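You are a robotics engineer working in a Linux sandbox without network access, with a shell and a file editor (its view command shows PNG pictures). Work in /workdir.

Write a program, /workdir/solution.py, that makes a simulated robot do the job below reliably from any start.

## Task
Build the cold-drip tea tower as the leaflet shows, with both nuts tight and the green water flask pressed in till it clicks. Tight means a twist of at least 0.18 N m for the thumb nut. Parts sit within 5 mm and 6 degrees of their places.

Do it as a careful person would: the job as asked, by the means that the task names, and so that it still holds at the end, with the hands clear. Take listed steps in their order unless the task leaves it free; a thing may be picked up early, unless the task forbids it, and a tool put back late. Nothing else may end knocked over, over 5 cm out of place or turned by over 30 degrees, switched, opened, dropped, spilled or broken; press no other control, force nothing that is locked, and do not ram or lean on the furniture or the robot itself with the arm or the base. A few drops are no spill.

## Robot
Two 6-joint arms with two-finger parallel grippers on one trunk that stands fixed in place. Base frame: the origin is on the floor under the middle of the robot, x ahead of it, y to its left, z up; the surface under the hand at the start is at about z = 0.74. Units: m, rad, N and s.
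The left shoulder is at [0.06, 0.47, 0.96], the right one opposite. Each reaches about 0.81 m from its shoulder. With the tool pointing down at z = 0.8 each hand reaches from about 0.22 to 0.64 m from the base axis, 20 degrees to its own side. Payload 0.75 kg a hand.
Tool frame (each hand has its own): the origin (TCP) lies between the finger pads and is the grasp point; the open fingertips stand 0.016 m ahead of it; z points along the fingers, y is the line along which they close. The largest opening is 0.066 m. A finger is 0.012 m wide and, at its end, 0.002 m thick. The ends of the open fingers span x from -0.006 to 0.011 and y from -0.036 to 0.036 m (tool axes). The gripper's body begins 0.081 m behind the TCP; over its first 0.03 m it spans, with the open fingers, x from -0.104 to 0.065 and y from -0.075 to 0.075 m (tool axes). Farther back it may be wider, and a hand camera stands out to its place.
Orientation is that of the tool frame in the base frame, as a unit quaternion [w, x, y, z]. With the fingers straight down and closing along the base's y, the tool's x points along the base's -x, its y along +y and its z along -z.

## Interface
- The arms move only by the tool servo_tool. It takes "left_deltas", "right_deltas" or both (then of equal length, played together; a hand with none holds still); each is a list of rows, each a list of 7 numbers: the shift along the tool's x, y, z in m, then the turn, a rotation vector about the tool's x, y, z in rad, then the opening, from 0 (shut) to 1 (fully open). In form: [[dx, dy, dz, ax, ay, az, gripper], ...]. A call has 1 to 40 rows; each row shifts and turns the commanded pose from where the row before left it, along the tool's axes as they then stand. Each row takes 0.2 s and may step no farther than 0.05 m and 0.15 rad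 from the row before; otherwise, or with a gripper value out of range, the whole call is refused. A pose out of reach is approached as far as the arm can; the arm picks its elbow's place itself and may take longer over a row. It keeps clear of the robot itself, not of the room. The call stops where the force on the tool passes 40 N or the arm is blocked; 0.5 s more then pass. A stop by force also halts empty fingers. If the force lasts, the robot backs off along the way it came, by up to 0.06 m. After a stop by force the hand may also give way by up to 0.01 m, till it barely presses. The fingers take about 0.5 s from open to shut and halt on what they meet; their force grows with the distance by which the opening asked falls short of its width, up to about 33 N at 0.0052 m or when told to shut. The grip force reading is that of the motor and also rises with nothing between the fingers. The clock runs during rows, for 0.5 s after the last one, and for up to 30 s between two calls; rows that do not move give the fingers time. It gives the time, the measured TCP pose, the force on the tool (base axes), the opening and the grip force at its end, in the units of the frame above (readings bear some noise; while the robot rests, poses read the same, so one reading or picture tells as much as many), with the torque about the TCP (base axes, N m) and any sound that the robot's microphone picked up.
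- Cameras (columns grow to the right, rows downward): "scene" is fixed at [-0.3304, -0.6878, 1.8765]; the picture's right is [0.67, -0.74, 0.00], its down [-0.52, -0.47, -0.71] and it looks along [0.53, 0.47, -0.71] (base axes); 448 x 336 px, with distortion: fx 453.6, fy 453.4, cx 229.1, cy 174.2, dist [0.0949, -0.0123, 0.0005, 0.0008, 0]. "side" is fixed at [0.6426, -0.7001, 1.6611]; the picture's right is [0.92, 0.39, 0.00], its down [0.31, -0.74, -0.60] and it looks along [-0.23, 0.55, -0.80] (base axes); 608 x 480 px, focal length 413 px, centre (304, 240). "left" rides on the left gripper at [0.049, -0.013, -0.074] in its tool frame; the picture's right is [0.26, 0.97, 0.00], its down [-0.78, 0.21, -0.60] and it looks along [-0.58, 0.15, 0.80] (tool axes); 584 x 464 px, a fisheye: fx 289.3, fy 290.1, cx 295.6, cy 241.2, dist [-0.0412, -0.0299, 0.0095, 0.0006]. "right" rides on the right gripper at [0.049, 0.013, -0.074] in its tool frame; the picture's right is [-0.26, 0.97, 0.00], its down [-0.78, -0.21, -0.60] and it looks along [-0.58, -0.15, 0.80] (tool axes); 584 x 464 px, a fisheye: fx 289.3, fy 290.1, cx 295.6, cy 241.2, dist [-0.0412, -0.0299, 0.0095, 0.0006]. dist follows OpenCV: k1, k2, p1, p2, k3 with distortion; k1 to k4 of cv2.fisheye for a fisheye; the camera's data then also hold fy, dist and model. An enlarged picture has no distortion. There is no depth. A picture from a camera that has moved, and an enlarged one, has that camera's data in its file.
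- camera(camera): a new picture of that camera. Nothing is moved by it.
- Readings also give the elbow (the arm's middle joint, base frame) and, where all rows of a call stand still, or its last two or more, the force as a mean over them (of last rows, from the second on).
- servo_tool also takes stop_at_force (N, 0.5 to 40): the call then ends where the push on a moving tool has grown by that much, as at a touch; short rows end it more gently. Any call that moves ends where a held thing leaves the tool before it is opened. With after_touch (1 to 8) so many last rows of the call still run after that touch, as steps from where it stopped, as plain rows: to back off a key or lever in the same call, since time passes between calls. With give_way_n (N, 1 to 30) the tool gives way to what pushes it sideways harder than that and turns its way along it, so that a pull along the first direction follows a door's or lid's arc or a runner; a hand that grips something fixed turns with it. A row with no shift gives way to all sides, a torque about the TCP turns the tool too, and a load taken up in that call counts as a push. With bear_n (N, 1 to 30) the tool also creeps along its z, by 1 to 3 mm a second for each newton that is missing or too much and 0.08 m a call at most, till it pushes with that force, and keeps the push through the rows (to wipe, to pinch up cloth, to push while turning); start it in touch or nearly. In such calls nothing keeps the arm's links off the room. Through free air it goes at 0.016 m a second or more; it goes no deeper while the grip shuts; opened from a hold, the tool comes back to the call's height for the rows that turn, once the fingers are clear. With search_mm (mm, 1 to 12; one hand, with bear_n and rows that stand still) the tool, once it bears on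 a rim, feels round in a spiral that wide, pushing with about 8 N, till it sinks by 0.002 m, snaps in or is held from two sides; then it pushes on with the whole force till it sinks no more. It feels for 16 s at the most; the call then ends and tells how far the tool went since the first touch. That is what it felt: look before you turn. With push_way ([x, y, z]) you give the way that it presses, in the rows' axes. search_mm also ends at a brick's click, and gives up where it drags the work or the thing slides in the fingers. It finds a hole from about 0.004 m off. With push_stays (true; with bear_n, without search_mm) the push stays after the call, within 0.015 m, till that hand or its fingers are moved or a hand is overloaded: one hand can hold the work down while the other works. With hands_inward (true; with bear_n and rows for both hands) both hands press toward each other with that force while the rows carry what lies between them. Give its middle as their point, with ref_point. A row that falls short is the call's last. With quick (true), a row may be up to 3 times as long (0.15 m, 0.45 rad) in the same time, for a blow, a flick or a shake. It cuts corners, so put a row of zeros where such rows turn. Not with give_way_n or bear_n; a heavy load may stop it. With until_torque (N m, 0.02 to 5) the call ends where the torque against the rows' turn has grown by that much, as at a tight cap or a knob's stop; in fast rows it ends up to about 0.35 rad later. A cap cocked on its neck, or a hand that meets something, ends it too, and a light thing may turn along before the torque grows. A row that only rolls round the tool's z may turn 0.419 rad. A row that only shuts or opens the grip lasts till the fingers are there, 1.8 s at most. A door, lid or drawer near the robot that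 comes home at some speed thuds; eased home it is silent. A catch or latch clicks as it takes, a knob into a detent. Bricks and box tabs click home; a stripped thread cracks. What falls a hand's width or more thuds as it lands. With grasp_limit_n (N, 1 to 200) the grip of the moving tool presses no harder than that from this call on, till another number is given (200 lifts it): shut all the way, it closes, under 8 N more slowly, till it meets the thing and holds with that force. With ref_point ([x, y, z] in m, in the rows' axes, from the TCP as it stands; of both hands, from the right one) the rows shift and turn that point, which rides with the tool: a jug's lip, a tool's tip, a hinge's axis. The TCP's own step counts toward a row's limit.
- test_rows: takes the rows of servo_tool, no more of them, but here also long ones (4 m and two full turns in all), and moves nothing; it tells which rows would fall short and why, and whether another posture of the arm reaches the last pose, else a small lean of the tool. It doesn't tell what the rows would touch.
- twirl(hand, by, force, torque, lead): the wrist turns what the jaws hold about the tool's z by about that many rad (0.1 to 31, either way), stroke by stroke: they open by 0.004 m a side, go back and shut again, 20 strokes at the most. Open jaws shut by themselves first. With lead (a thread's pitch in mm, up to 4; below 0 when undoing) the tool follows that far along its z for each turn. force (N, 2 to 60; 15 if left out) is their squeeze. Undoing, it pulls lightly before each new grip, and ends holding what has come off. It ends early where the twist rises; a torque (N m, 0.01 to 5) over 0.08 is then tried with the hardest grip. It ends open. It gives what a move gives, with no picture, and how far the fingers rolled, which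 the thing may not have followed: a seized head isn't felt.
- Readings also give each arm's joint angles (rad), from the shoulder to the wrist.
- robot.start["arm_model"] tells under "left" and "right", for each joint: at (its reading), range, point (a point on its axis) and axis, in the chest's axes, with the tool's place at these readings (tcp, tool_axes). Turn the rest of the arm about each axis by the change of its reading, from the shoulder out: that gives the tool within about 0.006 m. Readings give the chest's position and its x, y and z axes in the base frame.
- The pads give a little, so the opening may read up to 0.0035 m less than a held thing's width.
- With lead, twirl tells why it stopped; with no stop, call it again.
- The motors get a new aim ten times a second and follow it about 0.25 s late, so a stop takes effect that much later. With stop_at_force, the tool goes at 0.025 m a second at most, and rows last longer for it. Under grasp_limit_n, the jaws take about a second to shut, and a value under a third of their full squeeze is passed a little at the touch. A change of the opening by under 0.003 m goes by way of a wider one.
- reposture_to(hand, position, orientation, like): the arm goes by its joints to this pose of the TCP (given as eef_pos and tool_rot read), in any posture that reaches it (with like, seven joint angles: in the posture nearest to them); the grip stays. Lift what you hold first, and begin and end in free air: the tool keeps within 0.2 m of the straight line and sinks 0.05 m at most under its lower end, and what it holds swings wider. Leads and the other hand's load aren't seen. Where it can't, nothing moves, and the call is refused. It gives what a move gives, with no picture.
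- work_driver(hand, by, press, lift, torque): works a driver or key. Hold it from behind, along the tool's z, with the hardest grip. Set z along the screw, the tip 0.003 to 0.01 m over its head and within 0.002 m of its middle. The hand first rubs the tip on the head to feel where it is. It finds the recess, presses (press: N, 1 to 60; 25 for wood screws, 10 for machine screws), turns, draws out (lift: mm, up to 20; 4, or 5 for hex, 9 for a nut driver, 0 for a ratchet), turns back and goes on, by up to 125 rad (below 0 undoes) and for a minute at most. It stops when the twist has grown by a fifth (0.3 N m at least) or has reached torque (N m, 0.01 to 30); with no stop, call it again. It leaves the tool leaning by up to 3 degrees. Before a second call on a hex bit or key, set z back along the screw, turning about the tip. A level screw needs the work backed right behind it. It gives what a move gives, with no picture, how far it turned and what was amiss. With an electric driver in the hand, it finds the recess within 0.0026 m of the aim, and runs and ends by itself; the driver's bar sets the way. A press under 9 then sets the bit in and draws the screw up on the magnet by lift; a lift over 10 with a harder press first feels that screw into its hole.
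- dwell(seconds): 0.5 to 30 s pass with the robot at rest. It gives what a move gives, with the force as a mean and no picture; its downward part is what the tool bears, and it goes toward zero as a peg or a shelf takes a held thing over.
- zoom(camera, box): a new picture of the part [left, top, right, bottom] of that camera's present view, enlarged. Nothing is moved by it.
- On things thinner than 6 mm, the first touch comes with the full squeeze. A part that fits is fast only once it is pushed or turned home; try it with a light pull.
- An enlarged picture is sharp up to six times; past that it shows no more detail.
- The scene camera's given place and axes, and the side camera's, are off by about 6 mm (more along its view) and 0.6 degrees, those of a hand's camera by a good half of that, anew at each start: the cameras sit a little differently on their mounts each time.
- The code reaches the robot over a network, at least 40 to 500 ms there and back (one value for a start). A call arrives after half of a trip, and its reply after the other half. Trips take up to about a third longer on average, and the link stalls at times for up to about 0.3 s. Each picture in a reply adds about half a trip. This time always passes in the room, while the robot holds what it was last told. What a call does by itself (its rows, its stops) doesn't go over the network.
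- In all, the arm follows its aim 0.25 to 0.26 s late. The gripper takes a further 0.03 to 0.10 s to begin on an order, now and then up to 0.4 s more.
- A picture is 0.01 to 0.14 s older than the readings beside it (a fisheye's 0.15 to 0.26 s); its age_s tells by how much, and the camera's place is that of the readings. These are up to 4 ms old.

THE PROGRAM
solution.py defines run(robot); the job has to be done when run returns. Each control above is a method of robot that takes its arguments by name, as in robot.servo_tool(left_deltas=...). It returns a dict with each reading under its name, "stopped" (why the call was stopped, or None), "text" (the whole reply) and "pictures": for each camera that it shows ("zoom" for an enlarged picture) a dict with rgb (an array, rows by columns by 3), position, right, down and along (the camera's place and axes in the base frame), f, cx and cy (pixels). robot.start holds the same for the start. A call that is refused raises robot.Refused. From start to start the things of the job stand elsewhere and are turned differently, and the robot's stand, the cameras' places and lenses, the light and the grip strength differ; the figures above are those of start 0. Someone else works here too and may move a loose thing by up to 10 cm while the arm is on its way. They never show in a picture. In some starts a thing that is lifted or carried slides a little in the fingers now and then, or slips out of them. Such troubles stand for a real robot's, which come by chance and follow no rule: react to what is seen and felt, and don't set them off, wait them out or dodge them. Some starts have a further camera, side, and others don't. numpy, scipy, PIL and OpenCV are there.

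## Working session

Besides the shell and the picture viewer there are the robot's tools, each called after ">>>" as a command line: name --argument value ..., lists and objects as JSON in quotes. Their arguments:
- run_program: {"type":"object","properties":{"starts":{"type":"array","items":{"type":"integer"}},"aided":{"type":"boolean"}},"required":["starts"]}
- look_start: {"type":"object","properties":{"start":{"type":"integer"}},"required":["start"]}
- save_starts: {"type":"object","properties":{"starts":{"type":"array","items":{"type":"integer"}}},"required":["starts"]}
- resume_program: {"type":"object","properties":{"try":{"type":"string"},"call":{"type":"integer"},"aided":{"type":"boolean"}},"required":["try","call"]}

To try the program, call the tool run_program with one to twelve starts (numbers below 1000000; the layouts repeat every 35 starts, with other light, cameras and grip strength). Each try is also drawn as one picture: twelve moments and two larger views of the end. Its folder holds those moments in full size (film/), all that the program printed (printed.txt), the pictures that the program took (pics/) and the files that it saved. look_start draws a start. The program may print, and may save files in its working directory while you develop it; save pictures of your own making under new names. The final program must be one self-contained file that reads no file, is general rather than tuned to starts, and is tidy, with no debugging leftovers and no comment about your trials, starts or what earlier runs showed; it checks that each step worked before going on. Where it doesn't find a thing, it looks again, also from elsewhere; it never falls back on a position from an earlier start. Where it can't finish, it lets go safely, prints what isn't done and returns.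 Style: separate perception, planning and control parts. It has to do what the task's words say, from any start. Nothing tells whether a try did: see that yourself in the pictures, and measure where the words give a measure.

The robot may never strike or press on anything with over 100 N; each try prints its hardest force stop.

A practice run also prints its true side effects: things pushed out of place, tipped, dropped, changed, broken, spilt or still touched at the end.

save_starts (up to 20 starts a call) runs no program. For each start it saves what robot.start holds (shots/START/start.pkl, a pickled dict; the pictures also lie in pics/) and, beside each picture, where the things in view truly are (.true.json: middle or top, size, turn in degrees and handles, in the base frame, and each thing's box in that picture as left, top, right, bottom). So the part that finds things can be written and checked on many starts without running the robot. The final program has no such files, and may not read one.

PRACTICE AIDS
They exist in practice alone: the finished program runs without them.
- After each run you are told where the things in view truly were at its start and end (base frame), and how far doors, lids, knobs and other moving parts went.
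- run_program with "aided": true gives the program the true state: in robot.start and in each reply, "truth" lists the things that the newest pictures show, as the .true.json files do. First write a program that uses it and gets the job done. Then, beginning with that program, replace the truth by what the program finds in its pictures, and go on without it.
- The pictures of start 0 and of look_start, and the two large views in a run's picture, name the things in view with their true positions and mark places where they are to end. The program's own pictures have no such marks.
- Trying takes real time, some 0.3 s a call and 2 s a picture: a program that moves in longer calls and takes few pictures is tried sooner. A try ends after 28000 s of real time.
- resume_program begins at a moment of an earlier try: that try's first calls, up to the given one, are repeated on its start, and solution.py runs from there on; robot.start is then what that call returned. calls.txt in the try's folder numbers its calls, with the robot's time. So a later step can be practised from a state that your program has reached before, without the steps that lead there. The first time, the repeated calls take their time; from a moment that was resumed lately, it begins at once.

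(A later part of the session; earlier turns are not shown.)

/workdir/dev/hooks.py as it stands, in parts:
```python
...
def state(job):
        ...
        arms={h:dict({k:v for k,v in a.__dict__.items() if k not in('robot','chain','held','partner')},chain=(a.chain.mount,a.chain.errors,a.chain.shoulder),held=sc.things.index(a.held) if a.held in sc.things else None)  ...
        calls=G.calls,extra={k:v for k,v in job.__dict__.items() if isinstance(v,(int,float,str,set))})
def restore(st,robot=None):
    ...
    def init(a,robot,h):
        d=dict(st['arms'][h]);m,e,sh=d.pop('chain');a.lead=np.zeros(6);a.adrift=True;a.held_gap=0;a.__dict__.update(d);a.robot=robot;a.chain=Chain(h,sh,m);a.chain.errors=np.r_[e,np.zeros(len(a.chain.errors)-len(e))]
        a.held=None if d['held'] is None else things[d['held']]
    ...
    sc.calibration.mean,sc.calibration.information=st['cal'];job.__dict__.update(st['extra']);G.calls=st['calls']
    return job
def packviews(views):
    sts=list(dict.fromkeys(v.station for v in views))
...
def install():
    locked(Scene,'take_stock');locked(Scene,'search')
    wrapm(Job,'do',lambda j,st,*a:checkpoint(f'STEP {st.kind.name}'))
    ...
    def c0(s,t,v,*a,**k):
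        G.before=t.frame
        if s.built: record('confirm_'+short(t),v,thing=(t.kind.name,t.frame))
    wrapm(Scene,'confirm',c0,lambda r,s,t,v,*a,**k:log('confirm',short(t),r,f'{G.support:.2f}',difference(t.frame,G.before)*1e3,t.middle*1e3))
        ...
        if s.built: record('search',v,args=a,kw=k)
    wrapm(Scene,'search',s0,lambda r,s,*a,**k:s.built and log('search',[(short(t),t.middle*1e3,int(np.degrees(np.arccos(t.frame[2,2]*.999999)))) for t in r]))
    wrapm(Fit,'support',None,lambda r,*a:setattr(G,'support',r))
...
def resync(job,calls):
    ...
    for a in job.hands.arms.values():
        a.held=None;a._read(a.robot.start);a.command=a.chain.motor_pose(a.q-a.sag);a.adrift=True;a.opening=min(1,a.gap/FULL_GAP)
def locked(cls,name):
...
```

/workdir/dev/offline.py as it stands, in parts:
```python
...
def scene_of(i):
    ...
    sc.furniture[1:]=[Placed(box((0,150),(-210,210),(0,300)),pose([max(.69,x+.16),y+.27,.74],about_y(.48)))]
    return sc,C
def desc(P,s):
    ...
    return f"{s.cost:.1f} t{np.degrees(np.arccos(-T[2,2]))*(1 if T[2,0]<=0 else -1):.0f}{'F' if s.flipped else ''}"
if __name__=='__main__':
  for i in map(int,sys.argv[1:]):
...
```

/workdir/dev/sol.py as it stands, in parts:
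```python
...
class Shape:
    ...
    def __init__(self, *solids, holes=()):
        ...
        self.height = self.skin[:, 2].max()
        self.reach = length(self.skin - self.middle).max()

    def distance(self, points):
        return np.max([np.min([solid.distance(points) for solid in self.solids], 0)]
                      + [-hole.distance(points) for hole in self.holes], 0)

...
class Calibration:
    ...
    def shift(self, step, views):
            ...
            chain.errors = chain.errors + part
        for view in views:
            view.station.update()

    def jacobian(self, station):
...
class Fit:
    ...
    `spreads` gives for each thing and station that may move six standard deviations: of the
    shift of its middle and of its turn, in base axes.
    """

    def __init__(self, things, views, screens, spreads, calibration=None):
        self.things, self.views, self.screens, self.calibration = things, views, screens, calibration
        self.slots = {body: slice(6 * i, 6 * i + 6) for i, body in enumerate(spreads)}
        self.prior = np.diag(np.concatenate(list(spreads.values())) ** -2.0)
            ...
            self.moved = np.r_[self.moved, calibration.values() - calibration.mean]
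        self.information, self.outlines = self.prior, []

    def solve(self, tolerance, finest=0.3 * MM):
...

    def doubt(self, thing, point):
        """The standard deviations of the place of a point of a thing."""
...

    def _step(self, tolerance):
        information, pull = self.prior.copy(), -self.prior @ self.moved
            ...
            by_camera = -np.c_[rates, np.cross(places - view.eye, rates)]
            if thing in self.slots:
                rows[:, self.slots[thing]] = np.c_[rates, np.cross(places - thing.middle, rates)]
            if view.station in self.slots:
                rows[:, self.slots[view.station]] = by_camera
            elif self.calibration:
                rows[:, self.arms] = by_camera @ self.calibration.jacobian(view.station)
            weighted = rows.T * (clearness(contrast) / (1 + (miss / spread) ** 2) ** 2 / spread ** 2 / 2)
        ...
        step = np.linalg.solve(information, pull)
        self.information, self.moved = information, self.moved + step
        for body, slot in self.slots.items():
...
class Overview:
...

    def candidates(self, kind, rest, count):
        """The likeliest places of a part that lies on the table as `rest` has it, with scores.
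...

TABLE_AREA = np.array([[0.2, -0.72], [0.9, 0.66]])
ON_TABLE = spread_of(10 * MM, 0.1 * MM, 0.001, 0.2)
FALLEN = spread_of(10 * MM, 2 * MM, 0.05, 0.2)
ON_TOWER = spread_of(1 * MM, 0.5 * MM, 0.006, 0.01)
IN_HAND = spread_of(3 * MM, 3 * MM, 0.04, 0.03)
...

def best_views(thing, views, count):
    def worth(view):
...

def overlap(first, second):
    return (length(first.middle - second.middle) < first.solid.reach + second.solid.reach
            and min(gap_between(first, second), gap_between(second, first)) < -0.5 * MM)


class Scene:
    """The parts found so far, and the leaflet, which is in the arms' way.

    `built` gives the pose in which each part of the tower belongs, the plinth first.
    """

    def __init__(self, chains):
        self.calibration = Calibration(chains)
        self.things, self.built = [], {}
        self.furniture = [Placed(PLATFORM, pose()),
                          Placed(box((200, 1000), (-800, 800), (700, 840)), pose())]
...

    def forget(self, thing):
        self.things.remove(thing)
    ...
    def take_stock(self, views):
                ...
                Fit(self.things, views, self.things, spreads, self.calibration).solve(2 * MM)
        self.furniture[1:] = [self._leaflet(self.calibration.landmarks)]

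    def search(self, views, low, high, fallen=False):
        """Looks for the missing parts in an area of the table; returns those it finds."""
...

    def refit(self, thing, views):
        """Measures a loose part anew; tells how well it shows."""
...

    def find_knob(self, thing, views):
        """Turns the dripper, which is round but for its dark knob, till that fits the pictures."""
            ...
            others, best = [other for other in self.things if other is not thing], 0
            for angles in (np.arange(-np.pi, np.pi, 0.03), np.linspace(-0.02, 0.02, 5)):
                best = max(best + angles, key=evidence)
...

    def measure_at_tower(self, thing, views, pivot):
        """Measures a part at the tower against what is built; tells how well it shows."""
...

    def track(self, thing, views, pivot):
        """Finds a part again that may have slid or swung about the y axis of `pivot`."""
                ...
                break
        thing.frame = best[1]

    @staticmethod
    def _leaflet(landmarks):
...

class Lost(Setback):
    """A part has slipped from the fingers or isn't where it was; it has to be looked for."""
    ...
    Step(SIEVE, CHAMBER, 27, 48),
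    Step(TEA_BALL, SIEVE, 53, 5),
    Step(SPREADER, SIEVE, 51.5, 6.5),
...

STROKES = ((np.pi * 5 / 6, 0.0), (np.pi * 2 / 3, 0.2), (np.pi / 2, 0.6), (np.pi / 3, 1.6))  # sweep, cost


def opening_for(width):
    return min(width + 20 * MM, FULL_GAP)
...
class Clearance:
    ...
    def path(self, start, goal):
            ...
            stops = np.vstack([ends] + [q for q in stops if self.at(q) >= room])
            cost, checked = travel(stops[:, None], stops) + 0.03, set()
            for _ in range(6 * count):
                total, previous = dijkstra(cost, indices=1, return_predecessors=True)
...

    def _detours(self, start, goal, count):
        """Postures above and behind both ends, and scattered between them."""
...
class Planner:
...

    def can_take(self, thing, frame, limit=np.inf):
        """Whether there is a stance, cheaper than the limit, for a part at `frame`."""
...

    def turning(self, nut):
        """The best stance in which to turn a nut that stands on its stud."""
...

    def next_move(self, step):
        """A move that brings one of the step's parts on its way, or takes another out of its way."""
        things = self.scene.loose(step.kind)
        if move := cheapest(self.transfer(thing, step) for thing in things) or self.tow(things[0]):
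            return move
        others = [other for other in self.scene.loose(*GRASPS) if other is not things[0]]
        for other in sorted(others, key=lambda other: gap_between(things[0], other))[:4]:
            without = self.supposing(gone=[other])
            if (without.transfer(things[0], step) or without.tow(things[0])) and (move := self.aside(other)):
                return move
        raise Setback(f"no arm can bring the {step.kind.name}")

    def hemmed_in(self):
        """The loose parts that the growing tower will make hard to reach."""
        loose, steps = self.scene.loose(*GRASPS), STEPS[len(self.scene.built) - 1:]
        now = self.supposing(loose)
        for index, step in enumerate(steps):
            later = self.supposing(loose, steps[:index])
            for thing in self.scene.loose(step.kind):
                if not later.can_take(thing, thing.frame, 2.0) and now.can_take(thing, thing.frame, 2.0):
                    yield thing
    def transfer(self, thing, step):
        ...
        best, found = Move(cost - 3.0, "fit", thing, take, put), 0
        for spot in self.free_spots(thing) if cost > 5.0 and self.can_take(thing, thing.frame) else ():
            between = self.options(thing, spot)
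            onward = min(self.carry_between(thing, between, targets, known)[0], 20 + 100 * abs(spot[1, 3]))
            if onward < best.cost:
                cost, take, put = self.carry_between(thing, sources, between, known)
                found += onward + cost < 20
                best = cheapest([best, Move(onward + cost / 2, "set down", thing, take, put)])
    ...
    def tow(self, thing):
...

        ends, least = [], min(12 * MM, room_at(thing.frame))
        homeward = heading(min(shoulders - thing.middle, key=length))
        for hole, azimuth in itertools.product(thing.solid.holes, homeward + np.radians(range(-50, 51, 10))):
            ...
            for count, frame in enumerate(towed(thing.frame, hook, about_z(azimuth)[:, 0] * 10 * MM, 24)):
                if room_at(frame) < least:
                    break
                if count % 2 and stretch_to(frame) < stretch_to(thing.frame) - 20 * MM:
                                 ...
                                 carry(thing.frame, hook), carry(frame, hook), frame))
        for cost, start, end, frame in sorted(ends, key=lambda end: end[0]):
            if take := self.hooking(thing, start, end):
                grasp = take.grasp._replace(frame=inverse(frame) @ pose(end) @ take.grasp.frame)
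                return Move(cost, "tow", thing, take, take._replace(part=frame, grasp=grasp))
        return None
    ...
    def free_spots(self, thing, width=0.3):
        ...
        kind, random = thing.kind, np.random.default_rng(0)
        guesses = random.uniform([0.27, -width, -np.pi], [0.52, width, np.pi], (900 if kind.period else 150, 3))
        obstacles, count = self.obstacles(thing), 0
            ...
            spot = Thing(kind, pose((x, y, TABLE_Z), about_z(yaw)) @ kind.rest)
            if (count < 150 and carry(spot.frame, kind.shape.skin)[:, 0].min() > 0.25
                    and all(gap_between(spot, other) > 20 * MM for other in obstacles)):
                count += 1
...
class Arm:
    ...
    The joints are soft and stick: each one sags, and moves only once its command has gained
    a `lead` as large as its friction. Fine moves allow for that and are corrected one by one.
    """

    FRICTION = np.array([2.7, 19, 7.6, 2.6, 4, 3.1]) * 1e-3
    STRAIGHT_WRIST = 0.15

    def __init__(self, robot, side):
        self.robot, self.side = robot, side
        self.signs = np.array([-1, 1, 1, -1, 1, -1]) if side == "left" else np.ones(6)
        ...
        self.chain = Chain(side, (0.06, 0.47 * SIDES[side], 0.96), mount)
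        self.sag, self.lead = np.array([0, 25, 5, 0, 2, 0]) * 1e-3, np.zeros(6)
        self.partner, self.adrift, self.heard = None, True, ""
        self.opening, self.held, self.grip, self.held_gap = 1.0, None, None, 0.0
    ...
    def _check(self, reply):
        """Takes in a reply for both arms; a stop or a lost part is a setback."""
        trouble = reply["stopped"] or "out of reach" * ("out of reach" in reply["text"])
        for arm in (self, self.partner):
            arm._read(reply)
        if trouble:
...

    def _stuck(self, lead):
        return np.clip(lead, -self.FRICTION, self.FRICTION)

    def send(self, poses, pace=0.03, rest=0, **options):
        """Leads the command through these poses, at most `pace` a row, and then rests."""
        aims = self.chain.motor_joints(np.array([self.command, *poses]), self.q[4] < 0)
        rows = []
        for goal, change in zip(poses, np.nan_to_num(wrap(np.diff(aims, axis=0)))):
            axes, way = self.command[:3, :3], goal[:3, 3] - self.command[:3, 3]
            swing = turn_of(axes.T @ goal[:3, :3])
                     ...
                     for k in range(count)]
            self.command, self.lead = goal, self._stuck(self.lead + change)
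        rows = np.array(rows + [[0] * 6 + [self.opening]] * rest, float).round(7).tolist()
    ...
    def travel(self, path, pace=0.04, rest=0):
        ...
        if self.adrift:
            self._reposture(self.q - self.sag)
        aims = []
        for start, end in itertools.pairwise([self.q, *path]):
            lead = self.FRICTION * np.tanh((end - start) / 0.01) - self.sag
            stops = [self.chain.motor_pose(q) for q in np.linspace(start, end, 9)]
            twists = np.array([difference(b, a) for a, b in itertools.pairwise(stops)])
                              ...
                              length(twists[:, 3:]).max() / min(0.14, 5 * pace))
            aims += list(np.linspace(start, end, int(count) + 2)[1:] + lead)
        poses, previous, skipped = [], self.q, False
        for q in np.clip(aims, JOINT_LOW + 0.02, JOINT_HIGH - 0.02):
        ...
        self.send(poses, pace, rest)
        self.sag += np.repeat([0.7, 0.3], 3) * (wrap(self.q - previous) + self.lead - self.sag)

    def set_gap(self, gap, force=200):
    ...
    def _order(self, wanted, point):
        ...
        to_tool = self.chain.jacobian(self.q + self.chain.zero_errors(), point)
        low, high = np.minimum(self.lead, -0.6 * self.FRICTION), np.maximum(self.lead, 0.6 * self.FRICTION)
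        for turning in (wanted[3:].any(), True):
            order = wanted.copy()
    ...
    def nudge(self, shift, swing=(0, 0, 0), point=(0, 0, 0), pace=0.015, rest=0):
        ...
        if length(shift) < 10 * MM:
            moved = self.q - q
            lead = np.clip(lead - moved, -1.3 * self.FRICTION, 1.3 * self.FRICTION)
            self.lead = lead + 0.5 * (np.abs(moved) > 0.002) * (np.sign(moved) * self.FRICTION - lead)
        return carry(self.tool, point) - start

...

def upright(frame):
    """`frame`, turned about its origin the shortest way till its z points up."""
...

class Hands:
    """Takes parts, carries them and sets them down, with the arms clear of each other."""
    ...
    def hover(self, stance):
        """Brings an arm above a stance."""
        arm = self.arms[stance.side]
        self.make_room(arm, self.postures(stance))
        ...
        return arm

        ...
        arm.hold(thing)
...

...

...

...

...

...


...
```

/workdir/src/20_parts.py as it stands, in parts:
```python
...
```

View /tmp/a.png

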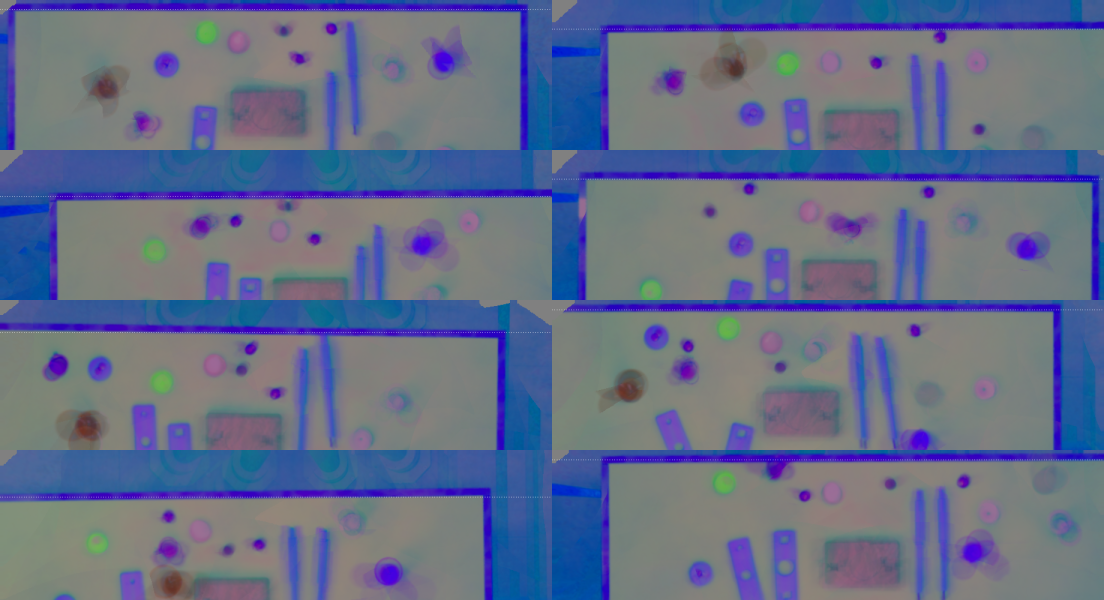

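```bash
cd /workdir; cp -r src /tmp/src_024; cat > /tmp/e2.py <<'E'
from ed import *
# A: the mat
sub('35','''    def candidates(self, kind, rest, count):''','''    def mat(self):
        """The room above the largest plain area."""
        plain = length(np.float32(self.layer(0)[1][..., :2])) < 0.16
        _, labels, sizes, _ = cv2.connectedComponentsWithStats(cv2.erode(np.uint8(plain), np.ones((7, 7))))
        cells = np.argwhere(labels == 1 + sizes[1:, cv2.CC_STAT_AREA].argmax())
        corners = (self.low + cells[ConvexHull(cells).vertices] * self.CELL) / MM
        return Hull([(x, y, z) for x, y in corners for z in (0, 2000)])

    def candidates(self, kind, rest, count):''')
sub('40','''TABLE_AREA = np.array([[0.2, -0.72], [0.9, 0.66]])
''','''TABLE_AREA = np.array([[0.2, -0.72], [0.9, 0.66]])
WORK_AREA = np.array([[0.2, -0.58], [0.75, 0.58]])
''')
sub('40','''        self.things, self.built = [], {}
''','''        self.things, self.built, self.mat = [], {}, None
''')
sub('40','''"""The parts found so far, and the leaflet, which is in the arms' way.''','''"""The parts found so far, the mat on which they lie, and the leaflet, which is in the arms' way.''')
sub('40','''        self.furniture[1:] = [self._leaflet(self.calibration.landmarks)]
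''','''        self.furniture[1:] = [self._leaflet(self.calibration.landmarks)]
        self.mat = Overview(views, *WORK_AREA).mat()
''')
sub('40','''    def forget(self, thing):''','''    def overhang(self, thing):
        """How far a thing stands out over the edge of the mat."""
        return self.mat.distance(carry(thing.frame, thing.solid.skin)).max()

    def forget(self, thing):''')
sub('50','''[0.27, -width, -np.pi], [0.52, width, np.pi], (900 if kind.period else 150, 3))''','''[0.27, -width, -np.pi], [0.56, width, np.pi], (2500 if kind.period else 400, 3))''')
sub('50','''            if (count < 150 and carry(spot.frame, kind.shape.skin)[:, 0].min() > 0.25
''','''            if (count < 150 and self.scene.overhang(spot) < 0
''')
sub('50','''                if room_at(frame) < least:
''','''                if room_at(frame) < least or self.scene.overhang(Thing(thing.kind, frame)) > overhang:
''')
sub('50','''        ends, least = [], min(12 * MM, room_at(thing.frame))
''','''        ends, least, overhang = [], min(12 * MM, room_at(thing.frame)), max(0, self.scene.overhang(thing))
''')
# B: friction
sub('60','''    a `lead` as large as its friction. Fine moves allow for that and are corrected one by one.
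    """

    FRICTION = np.array([2.7, 19, 7.6, 2.6, 4, 3.1]) * 1e-3
''','''    a `lead` as large as its friction. Fine moves allow for that and are corrected one by one.
    The shoulder's sag and friction grow with each metre by which the wrist is held out.
    """

    FRICTION, SHOULDER_FRICTION = np.array([2.4, 4.8, 7.6, 2.6, 3.5, 3.1]) * 1e-3, 0.034
    SAG, SHOULDER_SAG = np.array([0, -4, 5, 0, 2, 0]) * 1e-3, 0.064
    TRUSTED = np.array([0.6, 0.85, 0.6, 0.6, 0.6, 0.6])  # share of the friction that a reversal allows for
''')
sub('60','''        self.sag, self.lead = np.array([0, 25, 5, 0, 2, 0]) * 1e-3, np.zeros(6)
''','''        self.extra_sag, self.lead = np.zeros(6), np.zeros(6)
''')
between('60','''        trouble = reply["stopped"] or''','''        for arm in (self, self.partner):
            if arm.held and (''','''        trouble = reply["stopped"] or ""
        for arm in (self, self.partner):
            arm._read(reply)
        if trouble or "out of reach" in reply["text"]:
            self.command, self.lead = self.chain.motor_pose(self.q), self._stuck(self._sag(self.q), self.q)
            self.adrift = self.partner.adrift = True
''')
between('60','''    def _stuck(self, lead):''','''    def send(''','''    def _held_out(self, q):
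        return np.eye(6)[1] * length((self.chain.links(q)[0][3] - self.chain.shoulder)[:2])

    def _friction(self, q):
        return self.FRICTION + self.SHOULDER_FRICTION * self._held_out(q)

    def _sag(self, q):
        return self.SAG + self.SHOULDER_SAG * self._held_out(q) + self.extra_sag

    def _stuck(self, lead, q):
        return np.clip(lead, -self._friction(q), self._friction(q))

''')
sub('60','''        for goal, change in zip(poses, np.nan_to_num(wrap(np.diff(aims, axis=0)))):
''','''        changes = np.nan_to_num(wrap(np.diff(aims, axis=0)))
        for goal, change, q in zip(poses, changes, self.q + changes.cumsum(0)):
''')
sub('60','''        rows = []
        changes = np.nan_to_num(wrap(np.diff(aims, axis=0)))
''','''        rows, changes = [], np.nan_to_num(wrap(np.diff(aims, axis=0)))
''')
sub('60','self._stuck(self.lead + change)','self._stuck(self.lead + change, q)')
sub('60','self._reposture(self.q - self.sag)','self._reposture(self.q - self._sag(self.q))')
sub('60','''            lead = self.FRICTION * np.tanh((end - start) / 0.01) - self.sag
''','')
sub('60','''            aims += list(np.linspace(start, end, int(count) + 2)[1:] + lead)
''','''            aims += [q + self._friction(q) * np.tanh((end - start) / 0.01) - self._sag(q)
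                     for q in np.linspace(start, end, int(count) + 2)[1:]]
''')
sub('60','''        self.sag += np.repeat([0.7, 0.3], 3) * (wrap(self.q - previous) + self.lead - self.sag)
''','''        if np.abs(wrap(self.q - previous)).max() > 0.2:
            raise Setback(f"the {self.side} arm didn't get to where it was sent")
        self.extra_sag += np.repeat([0.5, 0.2], 3) * np.clip(
            wrap(self.q - previous) + self.lead - self._sag(self.q), -0.02, 0.02)
''')
sub('60','''        low, high = np.minimum(self.lead, -0.6 * self.FRICTION), np.maximum(self.lead, 0.6 * self.FRICTION)
''','''        friction = self.TRUSTED * self._friction(self.q)
        low, high = np.minimum(self.lead, -friction), np.maximum(self.lead, friction)
''')
between('60','''            moved = self.q - q
''','''        return carry(self.tool, point) - start''','''            moved, friction = self.q - q, self._friction(self.q)
            lead = np.clip(lead - moved, -1.3 * friction, 1.3 * friction)
            self.lead = lead + 0.5 * (np.abs(moved) > 0.002) * (np.sign(moved) * friction - lead)
''')
# C: the tower slides
sub('35','''    shift of its middle and of its turn, in base axes.
    """

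    def __init__(self, things, views, screens, spreads, calibration=None):
        self.things, self.views, self.screens, self.calibration = things, views, screens, calibration
''','''    shift of its middle and of its turn, in base axes. If the things are `stacked`, they all
    move with the first one.
    """

    def __init__(self, things, views, screens, spreads, calibration=None, stacked=False):
        self.things, self.views, self.screens, self.calibration = things, views, screens, calibration
        self.movers = {body: body for body in spreads} | dict.fromkeys(things * stacked, things[0])
''')
sub('35','''        self.information, self.outlines = self.prior, []
''','''        self.outlines = []
''')
between('35','    def doubt(','    def _step(','')
sub('35','''            if thing in self.slots:
                rows[:, self.slots[thing]] = np.c_[rates, np.cross(places - thing.middle, rates)]
''','''            if mover := self.movers.get(thing):
                rows[:, self.slots[mover]] = np.c_[rates, np.cross(places - mover.middle, rates)]
''')
between('35','''        self.information, self.moved = information''','''        if self.calibration:
            self.calibration.shift''','''        self.moved += step
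        motions = {body: nudged(pose(body.middle), step[slot]) @ pose(-body.middle)
                   for body, slot in self.slots.items()}
        for body, mover in self.movers.items():
            body.frame = motions[mover] @ body.frame
''')
sub('40','''ON_TOWER = ''','''SLID = spread_of(2 * MM, 0.001 * MM, 1e-5, 0.02)
ON_TOWER = ''')
between('40','''    def measure_at_tower(''','''    def track(''','''    def follow_tower(self, views):
        """Measures anew where the tower stands, for it slides when it is pushed."""
        self.straighten()
        tower = list(self.built)
        spreads = {tower[0]: SLID, **play_of(views)}
        Fit(tower, views, self.things, spreads, stacked=True).solve(2.5 * MM, 0.7 * MM)
        self.built = {thing: thing.frame for thing in tower}
        end_play(views)

    def measure_at_tower(self, thing, views, pivot):
        """Measures a part at the tower against what is built; tells how well it shows."""
        whole = [view for view in views if view.fisheye is not None]
        self.follow_tower(whole)
        self.track(thing, whole, pivot)
        others = [other for other in self.built if other is not thing]
        spreads = {thing: IN_HAND, **dict.fromkeys(others[1:], ON_TOWER), **play_of(views)}
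        share = Fit([thing] + others, views, self.things, spreads).solve(1.5 * MM).support(thing)
        thing.face(pivot[:3, 1])
        self.find_knob(thing, views, 0.6)
        return share

''')
sub('40','''            for view in views:
                view.station.update()
            if best[0]''','''            end_play(views)
            if best[0]''')
sub('40','''        for view in views:
            view.station.update()
        return share''','''        end_play(views)
        return share''')
sub('40','''def best_views(''','''def end_play(views):
    for view in views:
        view.station.update()


def best_views(''')
sub('40','''        thing.frame = best[1]
''','''        thing.frame = best[1]
        thing.face(pivot[:3, 1])
''')
sub('40','def find_knob(self, thing, views):','def find_knob(self, thing, views, most=np.pi):')
sub('40','np.arange(-np.pi, np.pi, 0.03)','np.arange(-most, most, 0.03)')
sub('20','''            self.frame = spun(self.frame, heading(frame[:3, 0] @ self.frame[:3, :3]))
''','''            self.frame = spun(self.frame, heading(frame[:3, 0] @ self.frame[:3, :3]))

    def face(self, way):
        """Turns a post, which is too slim for its turn to show, square to what holds it."""
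        if self.kind is POST:
            self.frame = spun(self.frame, wrap(heading(way @ self.frame[:3, :3]), POST.period))
''')
sub('70','''        """Brings the part to just above its entry, plumb and upright."""''','''        """Makes the part plumb and upright: just above its entry, unless it is in already."""''')
sub('70','''            if height < self.depth + 3 * MM:
                self.arm.rise(self.depth + 12 * MM - height)
            self.arm.lower(self.goal(self.depth + 5 * MM), self.foot, 0.8 * MM, 0.012)
''','''            if height < self.depth - 4 * MM:
                self.arm.lower(self.goal(height), self.foot, 1.5 * MM, 0.02)
                return
            if height < self.depth + 3 * MM:
                self.arm.rise(self.depth + 12 * MM - height)
            self.arm.lower(self.goal(self.depth + 5 * MM), self.foot, 0.8 * MM, 0.012)
''')
# D: letting go
sub('50','Step(TEA_BALL, SIEVE, 53, 5)','Step(TEA_BALL, SIEVE, 56, 3)')
sub('65','''        arm = self.arms[stance.side]
        arm.unload()
        arm.held = None
        arm.set_gap(opening_for(stance.grasp.width))
''','''        """Opens the fingers; if they meet something as they spread, they draw back from it."""
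        arm, width = self.arms[stance.side], stance.grasp.width
        arm.unload()
        arm.held = None
        arm.set_gap(opening_for(width))
        if arm.gap < opening_for(width) - 5 * MM:
            arm.set_gap((arm.gap + width) / 2)
''')
# F: setting down
between('65','def upright(','class Hands','''def upright(frame, up=UP):
    """`frame`, turned about its origin the shortest way till its direction `up` points up."""
    way = frame[:3, :3] @ up
    swing = np.cross(way, UP)
    return nudged(frame, np.r_[0, 0, 0, unit(swing) * np.arctan2(length(swing), way[2])])


''')
sub('65','''        goal = stance.part @ inverse(arm.grip)
''','''        axes = upright(stance.tool @ arm.grip, stance.part[2, :3])[:3, :3]
        stance = stance._replace(part=pose(stance.part[:3, 3], axes))
        goal = stance.part @ inverse(arm.grip)
''')
# G: high travel
sub('50','''            cost, checked = travel(stops[:, None], stops) + 0.03, set()
''','''            cost, checked = travel(stops[:, None], stops) + 3 * self._skimming(stops) + 0.03, set()
''')
sub('50','''    def _detours(''','''    def _skimming(self, stops):
        """For each pair of postures, how far the hand goes low among the loose parts, which may have been moved."""
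        tools = [self.chain.tool(q) for q in stops]
        low = np.interp([carry(tool, self.hand)[:, 2].min() - TABLE_Z for tool in tools], [0.09, 0.12], [1, 0])
        places = np.array([carry(tool, np.outer([0, -HAND_LENGTH], UP))[:, :2].ravel() for tool in tools])
        return cdist(places, places) * (low[:, None] + low) / 2

    def _detours(''')
# H: lost parts
sub('15','''        self.reach = length(self.skin - self.middle).max()

    def distance(self, points):
        return np.max(''','''        self.reach = length(self.skin - self.middle).max()
        self.hull = Hull(self.skin / MM)

    def distance(self, points):
        return np.max(''')
between('40','def overlap(','class Scene','''def overlap(first, second):
    """Whether two things reach into each other by more than a rough guess may be off."""
    def depth(a, b):
        return -b.solid.hull.distance(carry(inverse(b.frame) @ a.frame, [*a.solid.skin, a.solid.middle])).min()

    return (length(first.middle - second.middle) < first.solid.reach + second.solid.reach
            and max(depth(first, second), depth(second, first)) > 3.5 * MM)


''')
sub('40','''    def refit(self''','''    def review(self, views, low, high):
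        """Looks in an area of the table for the missing parts, and for those that have moved."""
        near = [thing for thing in self.loose(*STOCK) if (low < thing.middle[:2]).all() and (thing.middle[:2] < high).all()]
        unseen = [thing for thing in near if not self.confirm(thing, best_views(thing, views, 6))]
        for thing in unseen:
            self.forget(thing)
        self.search(views, low, high, fallen=True)
        for thing in unseen:
            if thing.kind in self.missing() and not any(overlap(thing, other) for other in self.things):
                self.things.append(thing)

    def refit(self''')
sub('50','''class Lost(Setback):''','''class Stuck(Exception):
    """The job can't be finished."""


class Lost(Setback):''')
between('70','''    def look_for(self, kind):''','''    def look_round(''','''    def look_for(self, kind):
        for _ in range(3):
            self.scene.review(self.survey(), *TABLE_AREA)
            if self.scene.loose(kind):
                return
        raise Stuck(f"the {kind.name} is nowhere to be seen")

''')
sub('70','self.scene.search(views, place - 0.25, place + 0.25, fallen=True)','self.scene.review(views, place - 0.25, place + 0.25)')
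sub('70','raise Setback("too many setbacks")','raise Stuck("too many setbacks")')
between('70','''        with contextlib.suppress(Setback):
            self.persist(self.take_stock)''','''        left = [step''','''        try:
            self.persist(self.take_stock)
            self.persist(self.clear_site)
            for step in STEPS[self.done:]:
                self.persist(self.do, step)
                self.done += 1
        except Stuck as reason:
            print(f"Giving up: {reason}")
        self.lost = None
        with contextlib.suppress(Stuck):
            self.persist(self.clear_hands)
''')
# hooks
H='/workdir/dev/hooks.py'
sub(H,"calls=G.calls,extra=","mat=sc.mat and sc.mat.corners,calls=G.calls,extra=")
sub(H,"a.lead=np.zeros(6);a.adrift","a.lead=np.zeros(6);a.extra_sag=np.zeros(6);a.adrift")
sub(H,"    return job\ndef packviews","    if st.get('mat') is not None: sc.mat=Hull(st['mat']/MM)\n    elif sc.built: x,y=list(sc.built)[0].frame[:2,3]/MM;sc.mat=box((x-250,750),(max(y-640,-580),min(y+640,580)),(0,2000))\n    return job\ndef packviews")
sub(H,"a.q-a.sag","a.q-a._sag(a.q)")
sub(H,"if s.built: record('confirm_'","if s.built and len(v)==1 and not getattr(G,'lock',0): record('confirm_'")
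sub(H,"locked(Scene,'search')","locked(Scene,'review')")
sub(H,"    wrapm(Scene,'search',s0,","    wrapm(Scene,'review',s0)\n    wrapm(Scene,'search',None,")
sub('/workdir/dev/offline.py',"    return sc,C","    sc.mat=box((x*1e3-250,750),(max(y*1e3-640,-580),min(y*1e3+640,580)),(0,2000))\n    return sc,C")
E
./p /tmp/e2.py
cat > /tmp/t1.py <<'E'
from hooks import *
import glob
for p in sorted(glob.glob('runs/024*/m/*stock*')):
    d,job,views=load(p)
    ck=sorted(glob.glob(os.path.dirname(p)[:-1]+'ck/*.pkl'),key=lambda x:int(x.split('/')[-1][:-4]))[0]
    j2=restore(pickle.load(open(ck,'rb')))
    for h in SIDES: job.hands.arms[h].chain.errors=j2.hands.arms[h].chain.errors
    for v in views: v.station.update()
    m=Overview(views,*WORK_AREA).mat()
    pl=j2.scene.all_of(PLINTH)[0].frame[:2,3]
    xs=np.arange(.2,.8,.001)
    def rng(y): k=xs[m.distance(np.c_[xs,xs*0+y,xs*0+.74])<0];return (k[[0,-1]]*1e3).round() if len(k) else None
    print(p,pl*1e3,(pl[0]-.255)*1e3//1,[rng(y) for y in(-.45,0,.45)],m.corners.min(0)[1]*1e3//1,m.corners.max(0)[1]*1e3//1,len(m.normals))
E
./p /tmp/t1.py
(./p dev/offline.py 0 1 2 3 4 5 6 7 8 9 > /tmp/off1.txt 2>&1 &) ; sleep 2; ./p dev/offline.py 10 11 12 13 14 15 16 17 18 19 > /tmp/off2.txt 2>&1; cat /tmp/off1.txt /tmp/off2.txt
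```

```text
runs/024_start0/m/0052_stock.pkl [478.5 -51. ] 223.0 [array([232., 750.]), array([233., 750.]), array([234., 750.])] -580.0 582.0 8
runs/024_start1/m/0052_stock.pkl [527.6  52.9] 272.0 [array([285., 750.]), array([282., 750.]), array([279., 750.])] -580.0 582.0 8
runs/024_start14/m/0052_stock.pkl [571.8  55. ] 316.0 [array([330., 750.]), array([327., 750.]), array([324., 750.])] -580.0 582.0 11
runs/024_start17/m/0052_stock.pkl [527.4  -2.6] 272.0 [array([279., 750.]), array([282., 750.]), array([285., 750.])] -580.0 582.0 10
runs/024_start3/m/0052_stock.pkl [ 536.5 -111.4] 281.0 [array([284., 750.]), array([292., 750.]), array([299., 750.])] -580.0 518.0 15
runs/024_start5/m/0052_stock.pkl [479.5 -98.1] 224.0 [array([234., 750.]), array([234., 750.]), array([235., 750.])] -580.0 527.0 9
runs/024_start6/m/0052_stock.pkl [ 572.7 -141.2] 317.0 [array([330., 750.]), array([325., 750.]), array([320., 750.])] -580.0 486.0 14
runs/024_start9/m/0052_stock.pkl [480.5  54.7] 225.0 [array([238., 750.]), array([235., 750.]), array([232., 750.])] -580.0 582.0 10
0 13s shel:[t helf r 0.9 t35>0.9 t35[ 69 -32]][r 1.6 t50>0.2 t50]
1 8s shel:[r 1.4 t50>0.9 t50]
2 39s post:[s post l 0.8 t0>0.6 t0[33 -5]][r 1.0 t10>0.6 t100F] post:[s post l 1.2 t20>0.9 t20[45 16]][r 1.2 t30>0.4 t-60] funn:[s nnel l 0.3 t0>0.5 t0[32 -1]][r 0.8 t50>0.6 t50]
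3 49s post:[s post l 1.8 t-10>1.9 t-10[58  3]][r 1.6 t40>0.2 t-50] cara:[l 0.8 t80F>2.0 t80F] funn:[s nnel l 0.5 t0>0.3 t0[31  4]][r 0.9 t50>0.6 t50]
4 134s post:[s post l 1.4 t30>1.1 t30[34  3]][s post l 1.0 t10>1.0 t10[34  3]][s post l 1.0 t10>1.0 t10[34  3]][s post l 1.0 t10>1.0 t10[34  3]][s post l 1.0 t10>1.0 t10[34  3]]LOOP post:[s post l 1.5 t0>0.9 t0[50  0]][s post l 0.8 t10>0.8 t10[50  0]][s post l 0.8 t10>0.8 t10[50  0]][s post l 0.8 t10>0.8 t10[50  0]][s post l 0.8 t10>0.8 t10[50  0]]LOOP cara:[s rafe l 0.3 t30>0.4 t30[42 -7]][r 0.2 t-60>0.5 t-60] cham:[s mber l 0.2 t20>0.2 t20[35 -4]][r 0.2 t-50>0.5 t-50] shel:[s helf r 0.9 t20>0.8 t20[38 -2]][r 1.2 t50>0.8 t50]
5 28s post:[s post l 0.7 t0>0.8 t0[49  8]][r 1.1 t20>0.2 t-70] funn:[l 0.9 t60F>2.0 t60] shel:[s helf r 0.7 t10>0.6 t10[30  3]][l 1.2 t55>0.4 t55]
10 18s post:[l 2.0 t-20>1.4 t70] post:[s post l 0.5 t0>0.6 t0[29 18]][l 0.5 t0>0.6 t90F]
11 13s shel:[t helf r 1.0 t35>1.0 t35[ 52 -26]][r 0.9 t-40>0.5 t-40]
12 9s
13 18s shel:[t helf r 0.5 t35>0.5 t35[ 56 -32]][r 1.1 t40>0.3 t40]
14 85s post:[s post l 0.6 t0>0.9 t0[37  6]][s post l 1.4 t10>1.4 t10[49  0]][s post l 0.8 t10>0.8 t10[49  0]][s post l 0.8 t10>0.8 t10[49  0]][s post l 0.8 t10>0.8 t10[49  0]]LOOP shel:[s helf r 1.1 t40>1.7 t40[43 20]][l 1.3 t55>0.7 t55] spre:[s ader r 0.4 t10>0.5 t10[36  4]][l 0.9 t60F>0.6 t60] shel:[s helf r 0.8 t10>0.6 t10[ 45 -15]][l 1.7 t50>1.1 t50] drip:[s pper r 0.1 t-40>0.4 t-40[35  4]][l 0.5 t50>0.8 t50] lid:[s  lid r 0.3 t20>0.3 t20[36  4]][l 0.6 t60F>0.4 t60]
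15 37s post:[s post l 1.1 t20>0.9 t20[40  7]][r 0.9 t20>0.3 t-70] funn:[s nnel l 0.3 t0>0.5 t0[32 -1]][r 0.8 t50>0.6 t50] nut:FAIL
16 23s shel:[s helf r 1.0 t30>1.5 t30[29 15]][l 1.2 t50F>0.3 t50] shel:[t helf r 0.6 t35>0.6 t35[ 65 -39]][r 1.2 t40>0.3 t40]
17 22s EARLY[s lask r 1.4 t-50>0.1 t-50[ 37 -48]] drip:[s pper l 0.4 t0>0.1 t0[32  1]][l 0.6 t60F>0.7 t60]
18 36s EARLY[s ball r 1.2 t40>0.7 t40[ 43 -49]] shel:[t helf r 0.4 t-45>0.4 t-45[ 50 -15]][r 1.2 t55F>0.4 t55]
19 27s post:[s post l 0.9 t10>0.7 t10[30 11]][r 0.7 t10>0.4 t-80] cara:[l 1.5 t80F>2.0 t80F] funn:[s nnel l 0.4 t-10>0.4 t-10[31  5]][r 0.9 t50>0.6 t50]
```

```bash
cd /workdir; sleep 100; cat /tmp/off1.txt | tail -4; cat > dev/map.py <<'E'
from offline import *
def draw_map(sc,extra=(),s=700):
    im=np.full((int(.7*s),int(1.2*s),3),255,np.uint8)
    def px(p): return np.int32(np.c_[(.6-p[:,1])*s,(.9-p[:,0])*s])
    cv2.polylines(im,[cv2.convexHull(px(sc.mat.corners))],True,(0,160,0))
    for t in sc.things:
        P=px(carry(t.frame,t.solid.skin));cv2.polylines(im,[cv2.convexHull(P)],True,(0,0,0));cv2.putText(im,t.kind.name.split()[-1][:4],tuple(map(int,P.mean(0)-[14,0])),0,.4,(200,0,0))
    for t,c in extra:
        P=px(carry(t.frame,t.solid.skin));cv2.polylines(im,[cv2.convexHull(P)],True,c)
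    return im
if __name__=='__main__':
    ims=[draw_map(scene_of(int(i))[0],s=500) for i in sys.argv[1:]]
    ims+=[ims[0]*0]*(len(ims)%2)
    cv2.imwrite('/tmp/a.png',np.vstack([np.hstack(ims[i:i+2]) for i in range(0,len(ims),2)]))
E
./p dev/map.py 4 6 14 15
```

```text
6 50s post:[s post r 1.5 t-40>1.2 t-40[ 34 -26]][r 0.6 t-10>0.5 t80F] post:[s post l 1.0 t20>0.9 t20[38  8]][r 0.9 t20>0.4 t-70] cara:[s rafe l 0.5 t30>0.3 t30[36 -4]][r 0.2 t-60>0.5 t-60] funn:[s nnel l 0.6 t10>0.5 t10[36  0]][r 0.9 t50>0.6 t50] shel:[t helf r 0.8 t35>0.8 t35[ 70 -24]][r 1.5 t50>0.4 t50] cham:[s mber l 0.1 t10>0.1 t10[36  0]][r 0.3 t-50>0.5 t-50]
7 41s post:[s post l 0.9 t10>0.7 t10[30 11]][r 0.7 t10>0.4 t-80] post:[s post l 1.2 t20>0.9 t20[41  9]][r 0.9 t20>0.3 t-70] cara:[s rafe l 0.2 t20>0.2 t20[32 -1]][r 0.2 t-60>0.5 t-60] funn:[s nnel l 0.3 t0>0.4 t0[31  0]][r 0.4 t0>1.0 t0] cham:[l 0.5 t80F>2.7 t80]
8 8s shel:[r 2.0 t50>0.6 t50]
9 10s
```

View /tmp/a.png

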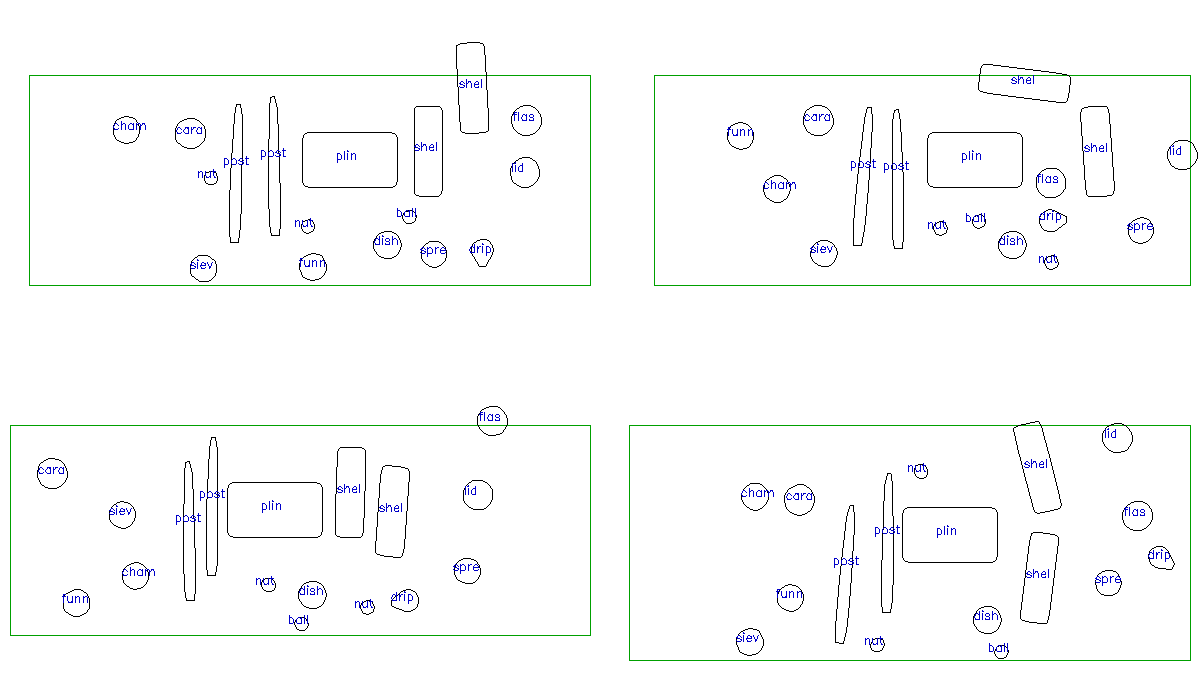

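```bash
cd /workdir; cat > /tmp/e3.py <<'E'
from ed import *
sub('50',''' or self.scene.overhang(Thing(thing.kind, frame)) > overhang:''',':')
sub('50','''        ends, least, overhang = [], min(12 * MM, room_at(thing.frame)), max(0, self.scene.overhang(thing))
''','''        ends, least = [], min(12 * MM, room_at(thing.frame))
''')
between('40','    def overhang(','    def forget(','''    def on_mat(self, thing):
        return self.mat.distance(carry(thing.frame, thing.solid.skin)).max() < 0

''')
sub('50','self.scene.overhang(spot) < 0','self.scene.on_mat(spot)')
between('50','    def can_take(','    def turning(','''    def effort(self, thing):
        """The cost of taking a part where it is, or EASY if it is less than that."""
        least = np.inf
        for stances in self.options(thing, thing.frame).values():
            if least > EASY and (stance := self.roomy(thing, stances)):
                least = min(least, stance.cost)
        return max(least, EASY)

''')
between('50','    def next_move(','    def hemmed_in(','''    def next_move(self, step):
        """A move that brings one of the step's parts on its way, or takes another out of its way."""
        move, things = self.bring(step), self.scene.loose(step.kind)
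        if move and move.cost < DEAD_END:
            return move
        others = [other for other in self.scene.loose(*GRASPS) if other is not things[0]]
        others.sort(key=lambda other: length(other.middle[:2] - HANDOVER) if move else gap_between(things[0], other))
        for count, other in enumerate(others[:5], 1):
            freed = self.supposing(gone=others[:count]).bring(step)
            if freed and freed.cost < (DEAD_END if move else np.inf) and (clearing := self.aside(other)):
                return clearing
        if not move:
            raise Setback(f"no arm can bring the {step.kind.name}")
        return move

    def bring(self, step):
        things = self.scene.loose(step.kind)
        return cheapest(self.transfer(thing, step) for thing in things) or self.tow(things[0])

''')
sub('50','if not later.can_take(thing, thing.frame, 2.0) and now.can_take(thing, thing.frame, 2.0):','if later.effort(thing) > now.effort(thing) + 0.3:')
sub('50','self.can_take(thing, thing.frame) else','self.effort(thing) < np.inf else')
sub('50','20 + 100 * abs(spot[1, 3]))','DEAD_END + 100 * abs(spot[1, 3]))')
sub('50','onward + cost < 20','onward + cost < DEAD_END')
sub('50','return Move(cost, "tow"','return Move(0, "tow"')
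sub('50','for cost, start, end, frame in sorted(ends','for _, start, end, frame in sorted(ends')
sub('50','''  # sweep, cost
''','''  # sweep, cost
EASY, DEAD_END = 2.0, 20.0  # costs
HANDOVER = np.array([0.4, 0.0])  # both arms reach here
''')
E
./p /tmp/e3.py; ./p -c "import hooks"; (OMP_NUM_THREADS=1 PYTHONPATH=dev python dev/offline.py 4 17 > /tmp/off1.txt 2>&1 &) ; OMP_NUM_THREADS=1 PYTHONPATH=dev python dev/offline.py 15 14 18; sleep 30; cat /tmp/off1.txt
```

```text
Traceback (most recent call last):
  File "/workdir/dev/offline.py", line 2, in <module>
    from old import *
  File "/workdir/dev/old.py", line 2, in <module>
    import pickle,sol as S,numpy as np,lib0 as L0
  File "/workdir/dev/sol.py", line 16, in <module>
    import cv2
ModuleNotFoundError: No module named 'cv2'Traceback (most recent call last):
  File "/workdir/dev/offline.py", line 2, in <module>
    from old import *
  File "/workdir/dev/old.py", line 2, in <module>
    import pickle,sol as S,numpy as np,lib0 as L0
  File "/workdir/dev/sol.py", line 16, in <module>
    import cv2
ModuleNotFoundError: No module named 'cv2'
```

```bash
cd /workdir; cat > q <<'E'
#!/bin/sh
OMP_NUM_THREADS=1 OPENBLAS_NUM_THREADS=1 PYTHONPATH=$PYTHONPATH:/workdir/dev exec python "$@"
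E
chmod +x q; (./q dev/offline.py 4 17 > /tmp/off1.txt 2>&1 &) ; ./q dev/offline.py 15 14 18; sleep 30; cat /tmp/off1.txt
```

```text
15 39s post:[s post l 1.1 t20>0.9 t20[40  7]][r 0.9 t20>0.3 t-70] funn:[s nnel l 0.3 t0>0.5 t0[32 -1]][r 0.8 t50>0.6 t50] nut:FAIL
14 77s post:[s ball r 0.4 t0>0.2 t0[ 51 -49]][s post l 0.6 t0>0.5 t0[34 24]][r 1.6 t40>0.8 t-50] post:[l 1.3 t-10>0.7 t80F] shel:[s helf r 1.1 t40>1.7 t40[43 20]][l 1.3 t55>0.7 t55] ball:[s ball r 0.2 t0>0.2 t0[34 -7]][l 0.8 t40>0.8 t40] spre:[s ader r 0.4 t10>0.5 t10[36  4]][l 0.9 t60F>0.6 t60] shel:[s helf r 0.8 t10>0.6 t10[ 45 -15]][l 1.7 t50>1.1 t50] drip:[s pper r 0.1 t-40>0.4 t-40[35  4]][l 0.5 t50>0.8 t50] lid:[s  lid r 0.3 t20>0.3 t20[36  4]][l 0.6 t60F>0.4 t60]
18 40s EARLY[s ball r 1.2 t40>0.7 t40[ 43 -49]] shel:[t helf r 0.4 t-45>0.4 t-45[ 50 -15]][r 1.2 t55F>0.4 t55]
4 96s post:[s nnel l 0.5 t10>0.5 t10[47 48]][s post l 0.8 t10>0.8 t10[40 11]][r 0.9 t20>0.4 t-70] post:[s post l 1.3 t20>0.9 t20[40 11]][r 0.9 t20>0.6 t-70] cara:[s rafe l 0.3 t20>0.2 t20[36 -4]][r 0.2 t-60>0.5 t-60] funn:[s nnel l 0.3 t0>0.4 t0[37  4]][r 0.9 t50>0.6 t50] cham:[s mber l 0.2 t20>0.2 t20[35 -4]][r 0.2 t-50>0.5 t-50] shel:[s helf r 0.9 t20>0.8 t20[38 -2]][r 1.2 t50>0.8 t50]
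17 25s EARLY[s lask r 1.4 t-50>0.1 t-50[ 37 -48]] drip:[s pper l 0.4 t0>0.1 t0[32  1]][l 0.6 t60F>0.7 t60]
```

```bash
cd /workdir; cat > /tmp/t2.py <<'E'
from offline import *
np.set_printoptions(precision=3,suppress=True)
sc,C=scene_of(15);P=Planner(sc,C)
nut=max(sc.all_of(NUT),key=lambda t:t.middle[0]);print(nut.middle,sc.all_of(PLINTH)[0].middle, sc.furniture[1].frame[:3,3])
loose=sc.loose(*GRASPS);now=P.supposing(loose)
print(now.effort(nut),P.supposing(loose,STEPS[:10]).effort(nut))
for k,st in now.options(nut,nut.frame).items():
    if st:
        cl=Clearance(C[k[0]],opening_for(.0275),now.obstacles(nut))
        print(k,ANY_TILT[k[1]],len(st),[(round(s.cost,1),round(1e3*cl.at(C[k[0]].joints(s.tool,s.flipped)),1)) for s in st])
print(lay.truth(15)[-3:])
E
./q /tmp/t2.py; ls shots/15 shots/15/pics
```

```text
[ 0.657 -0.042  0.753] [ 0.53  -0.1    0.755] [0.69 0.17 0.74]
inf inf
[{'name': 'green water flask', 'centre': [0.568, -0.475, 0.784], 'size': [0.06, 0.06, 0.088], 'yaw': 97.0, 'tilt': 0, 'foot_top_z': [0.74, 0.828], 'box': [1, 174, 37, 216]}, {'name': 'tiny dish', 'centre': [0.36, -0.175, 0.746], 'size': [0.056, 0.053, 0.012], 'yaw': -90.0, 'tilt': 0, 'foot_top_z': [0.74, 0.752], 'box': [107, 69, 150, 118]}, {'name': 'marble plinth', 'centre': [np.float64(0.53), np.float64(-0.09999999999999999), np.float64(0.755)], 'yaw': -90, 'size': [0.19, 0.11, 0.03]}]
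shots/15:
pics
start.pkl

shots/15/pics:
000_left.json
000_left.png
000_left.true.json
000_right.json
000_right.png
000_right.true.json
000_scene.json
000_scene.png
000_scene.true.json
000_side.json
000_side.png
000_side.true.json
```

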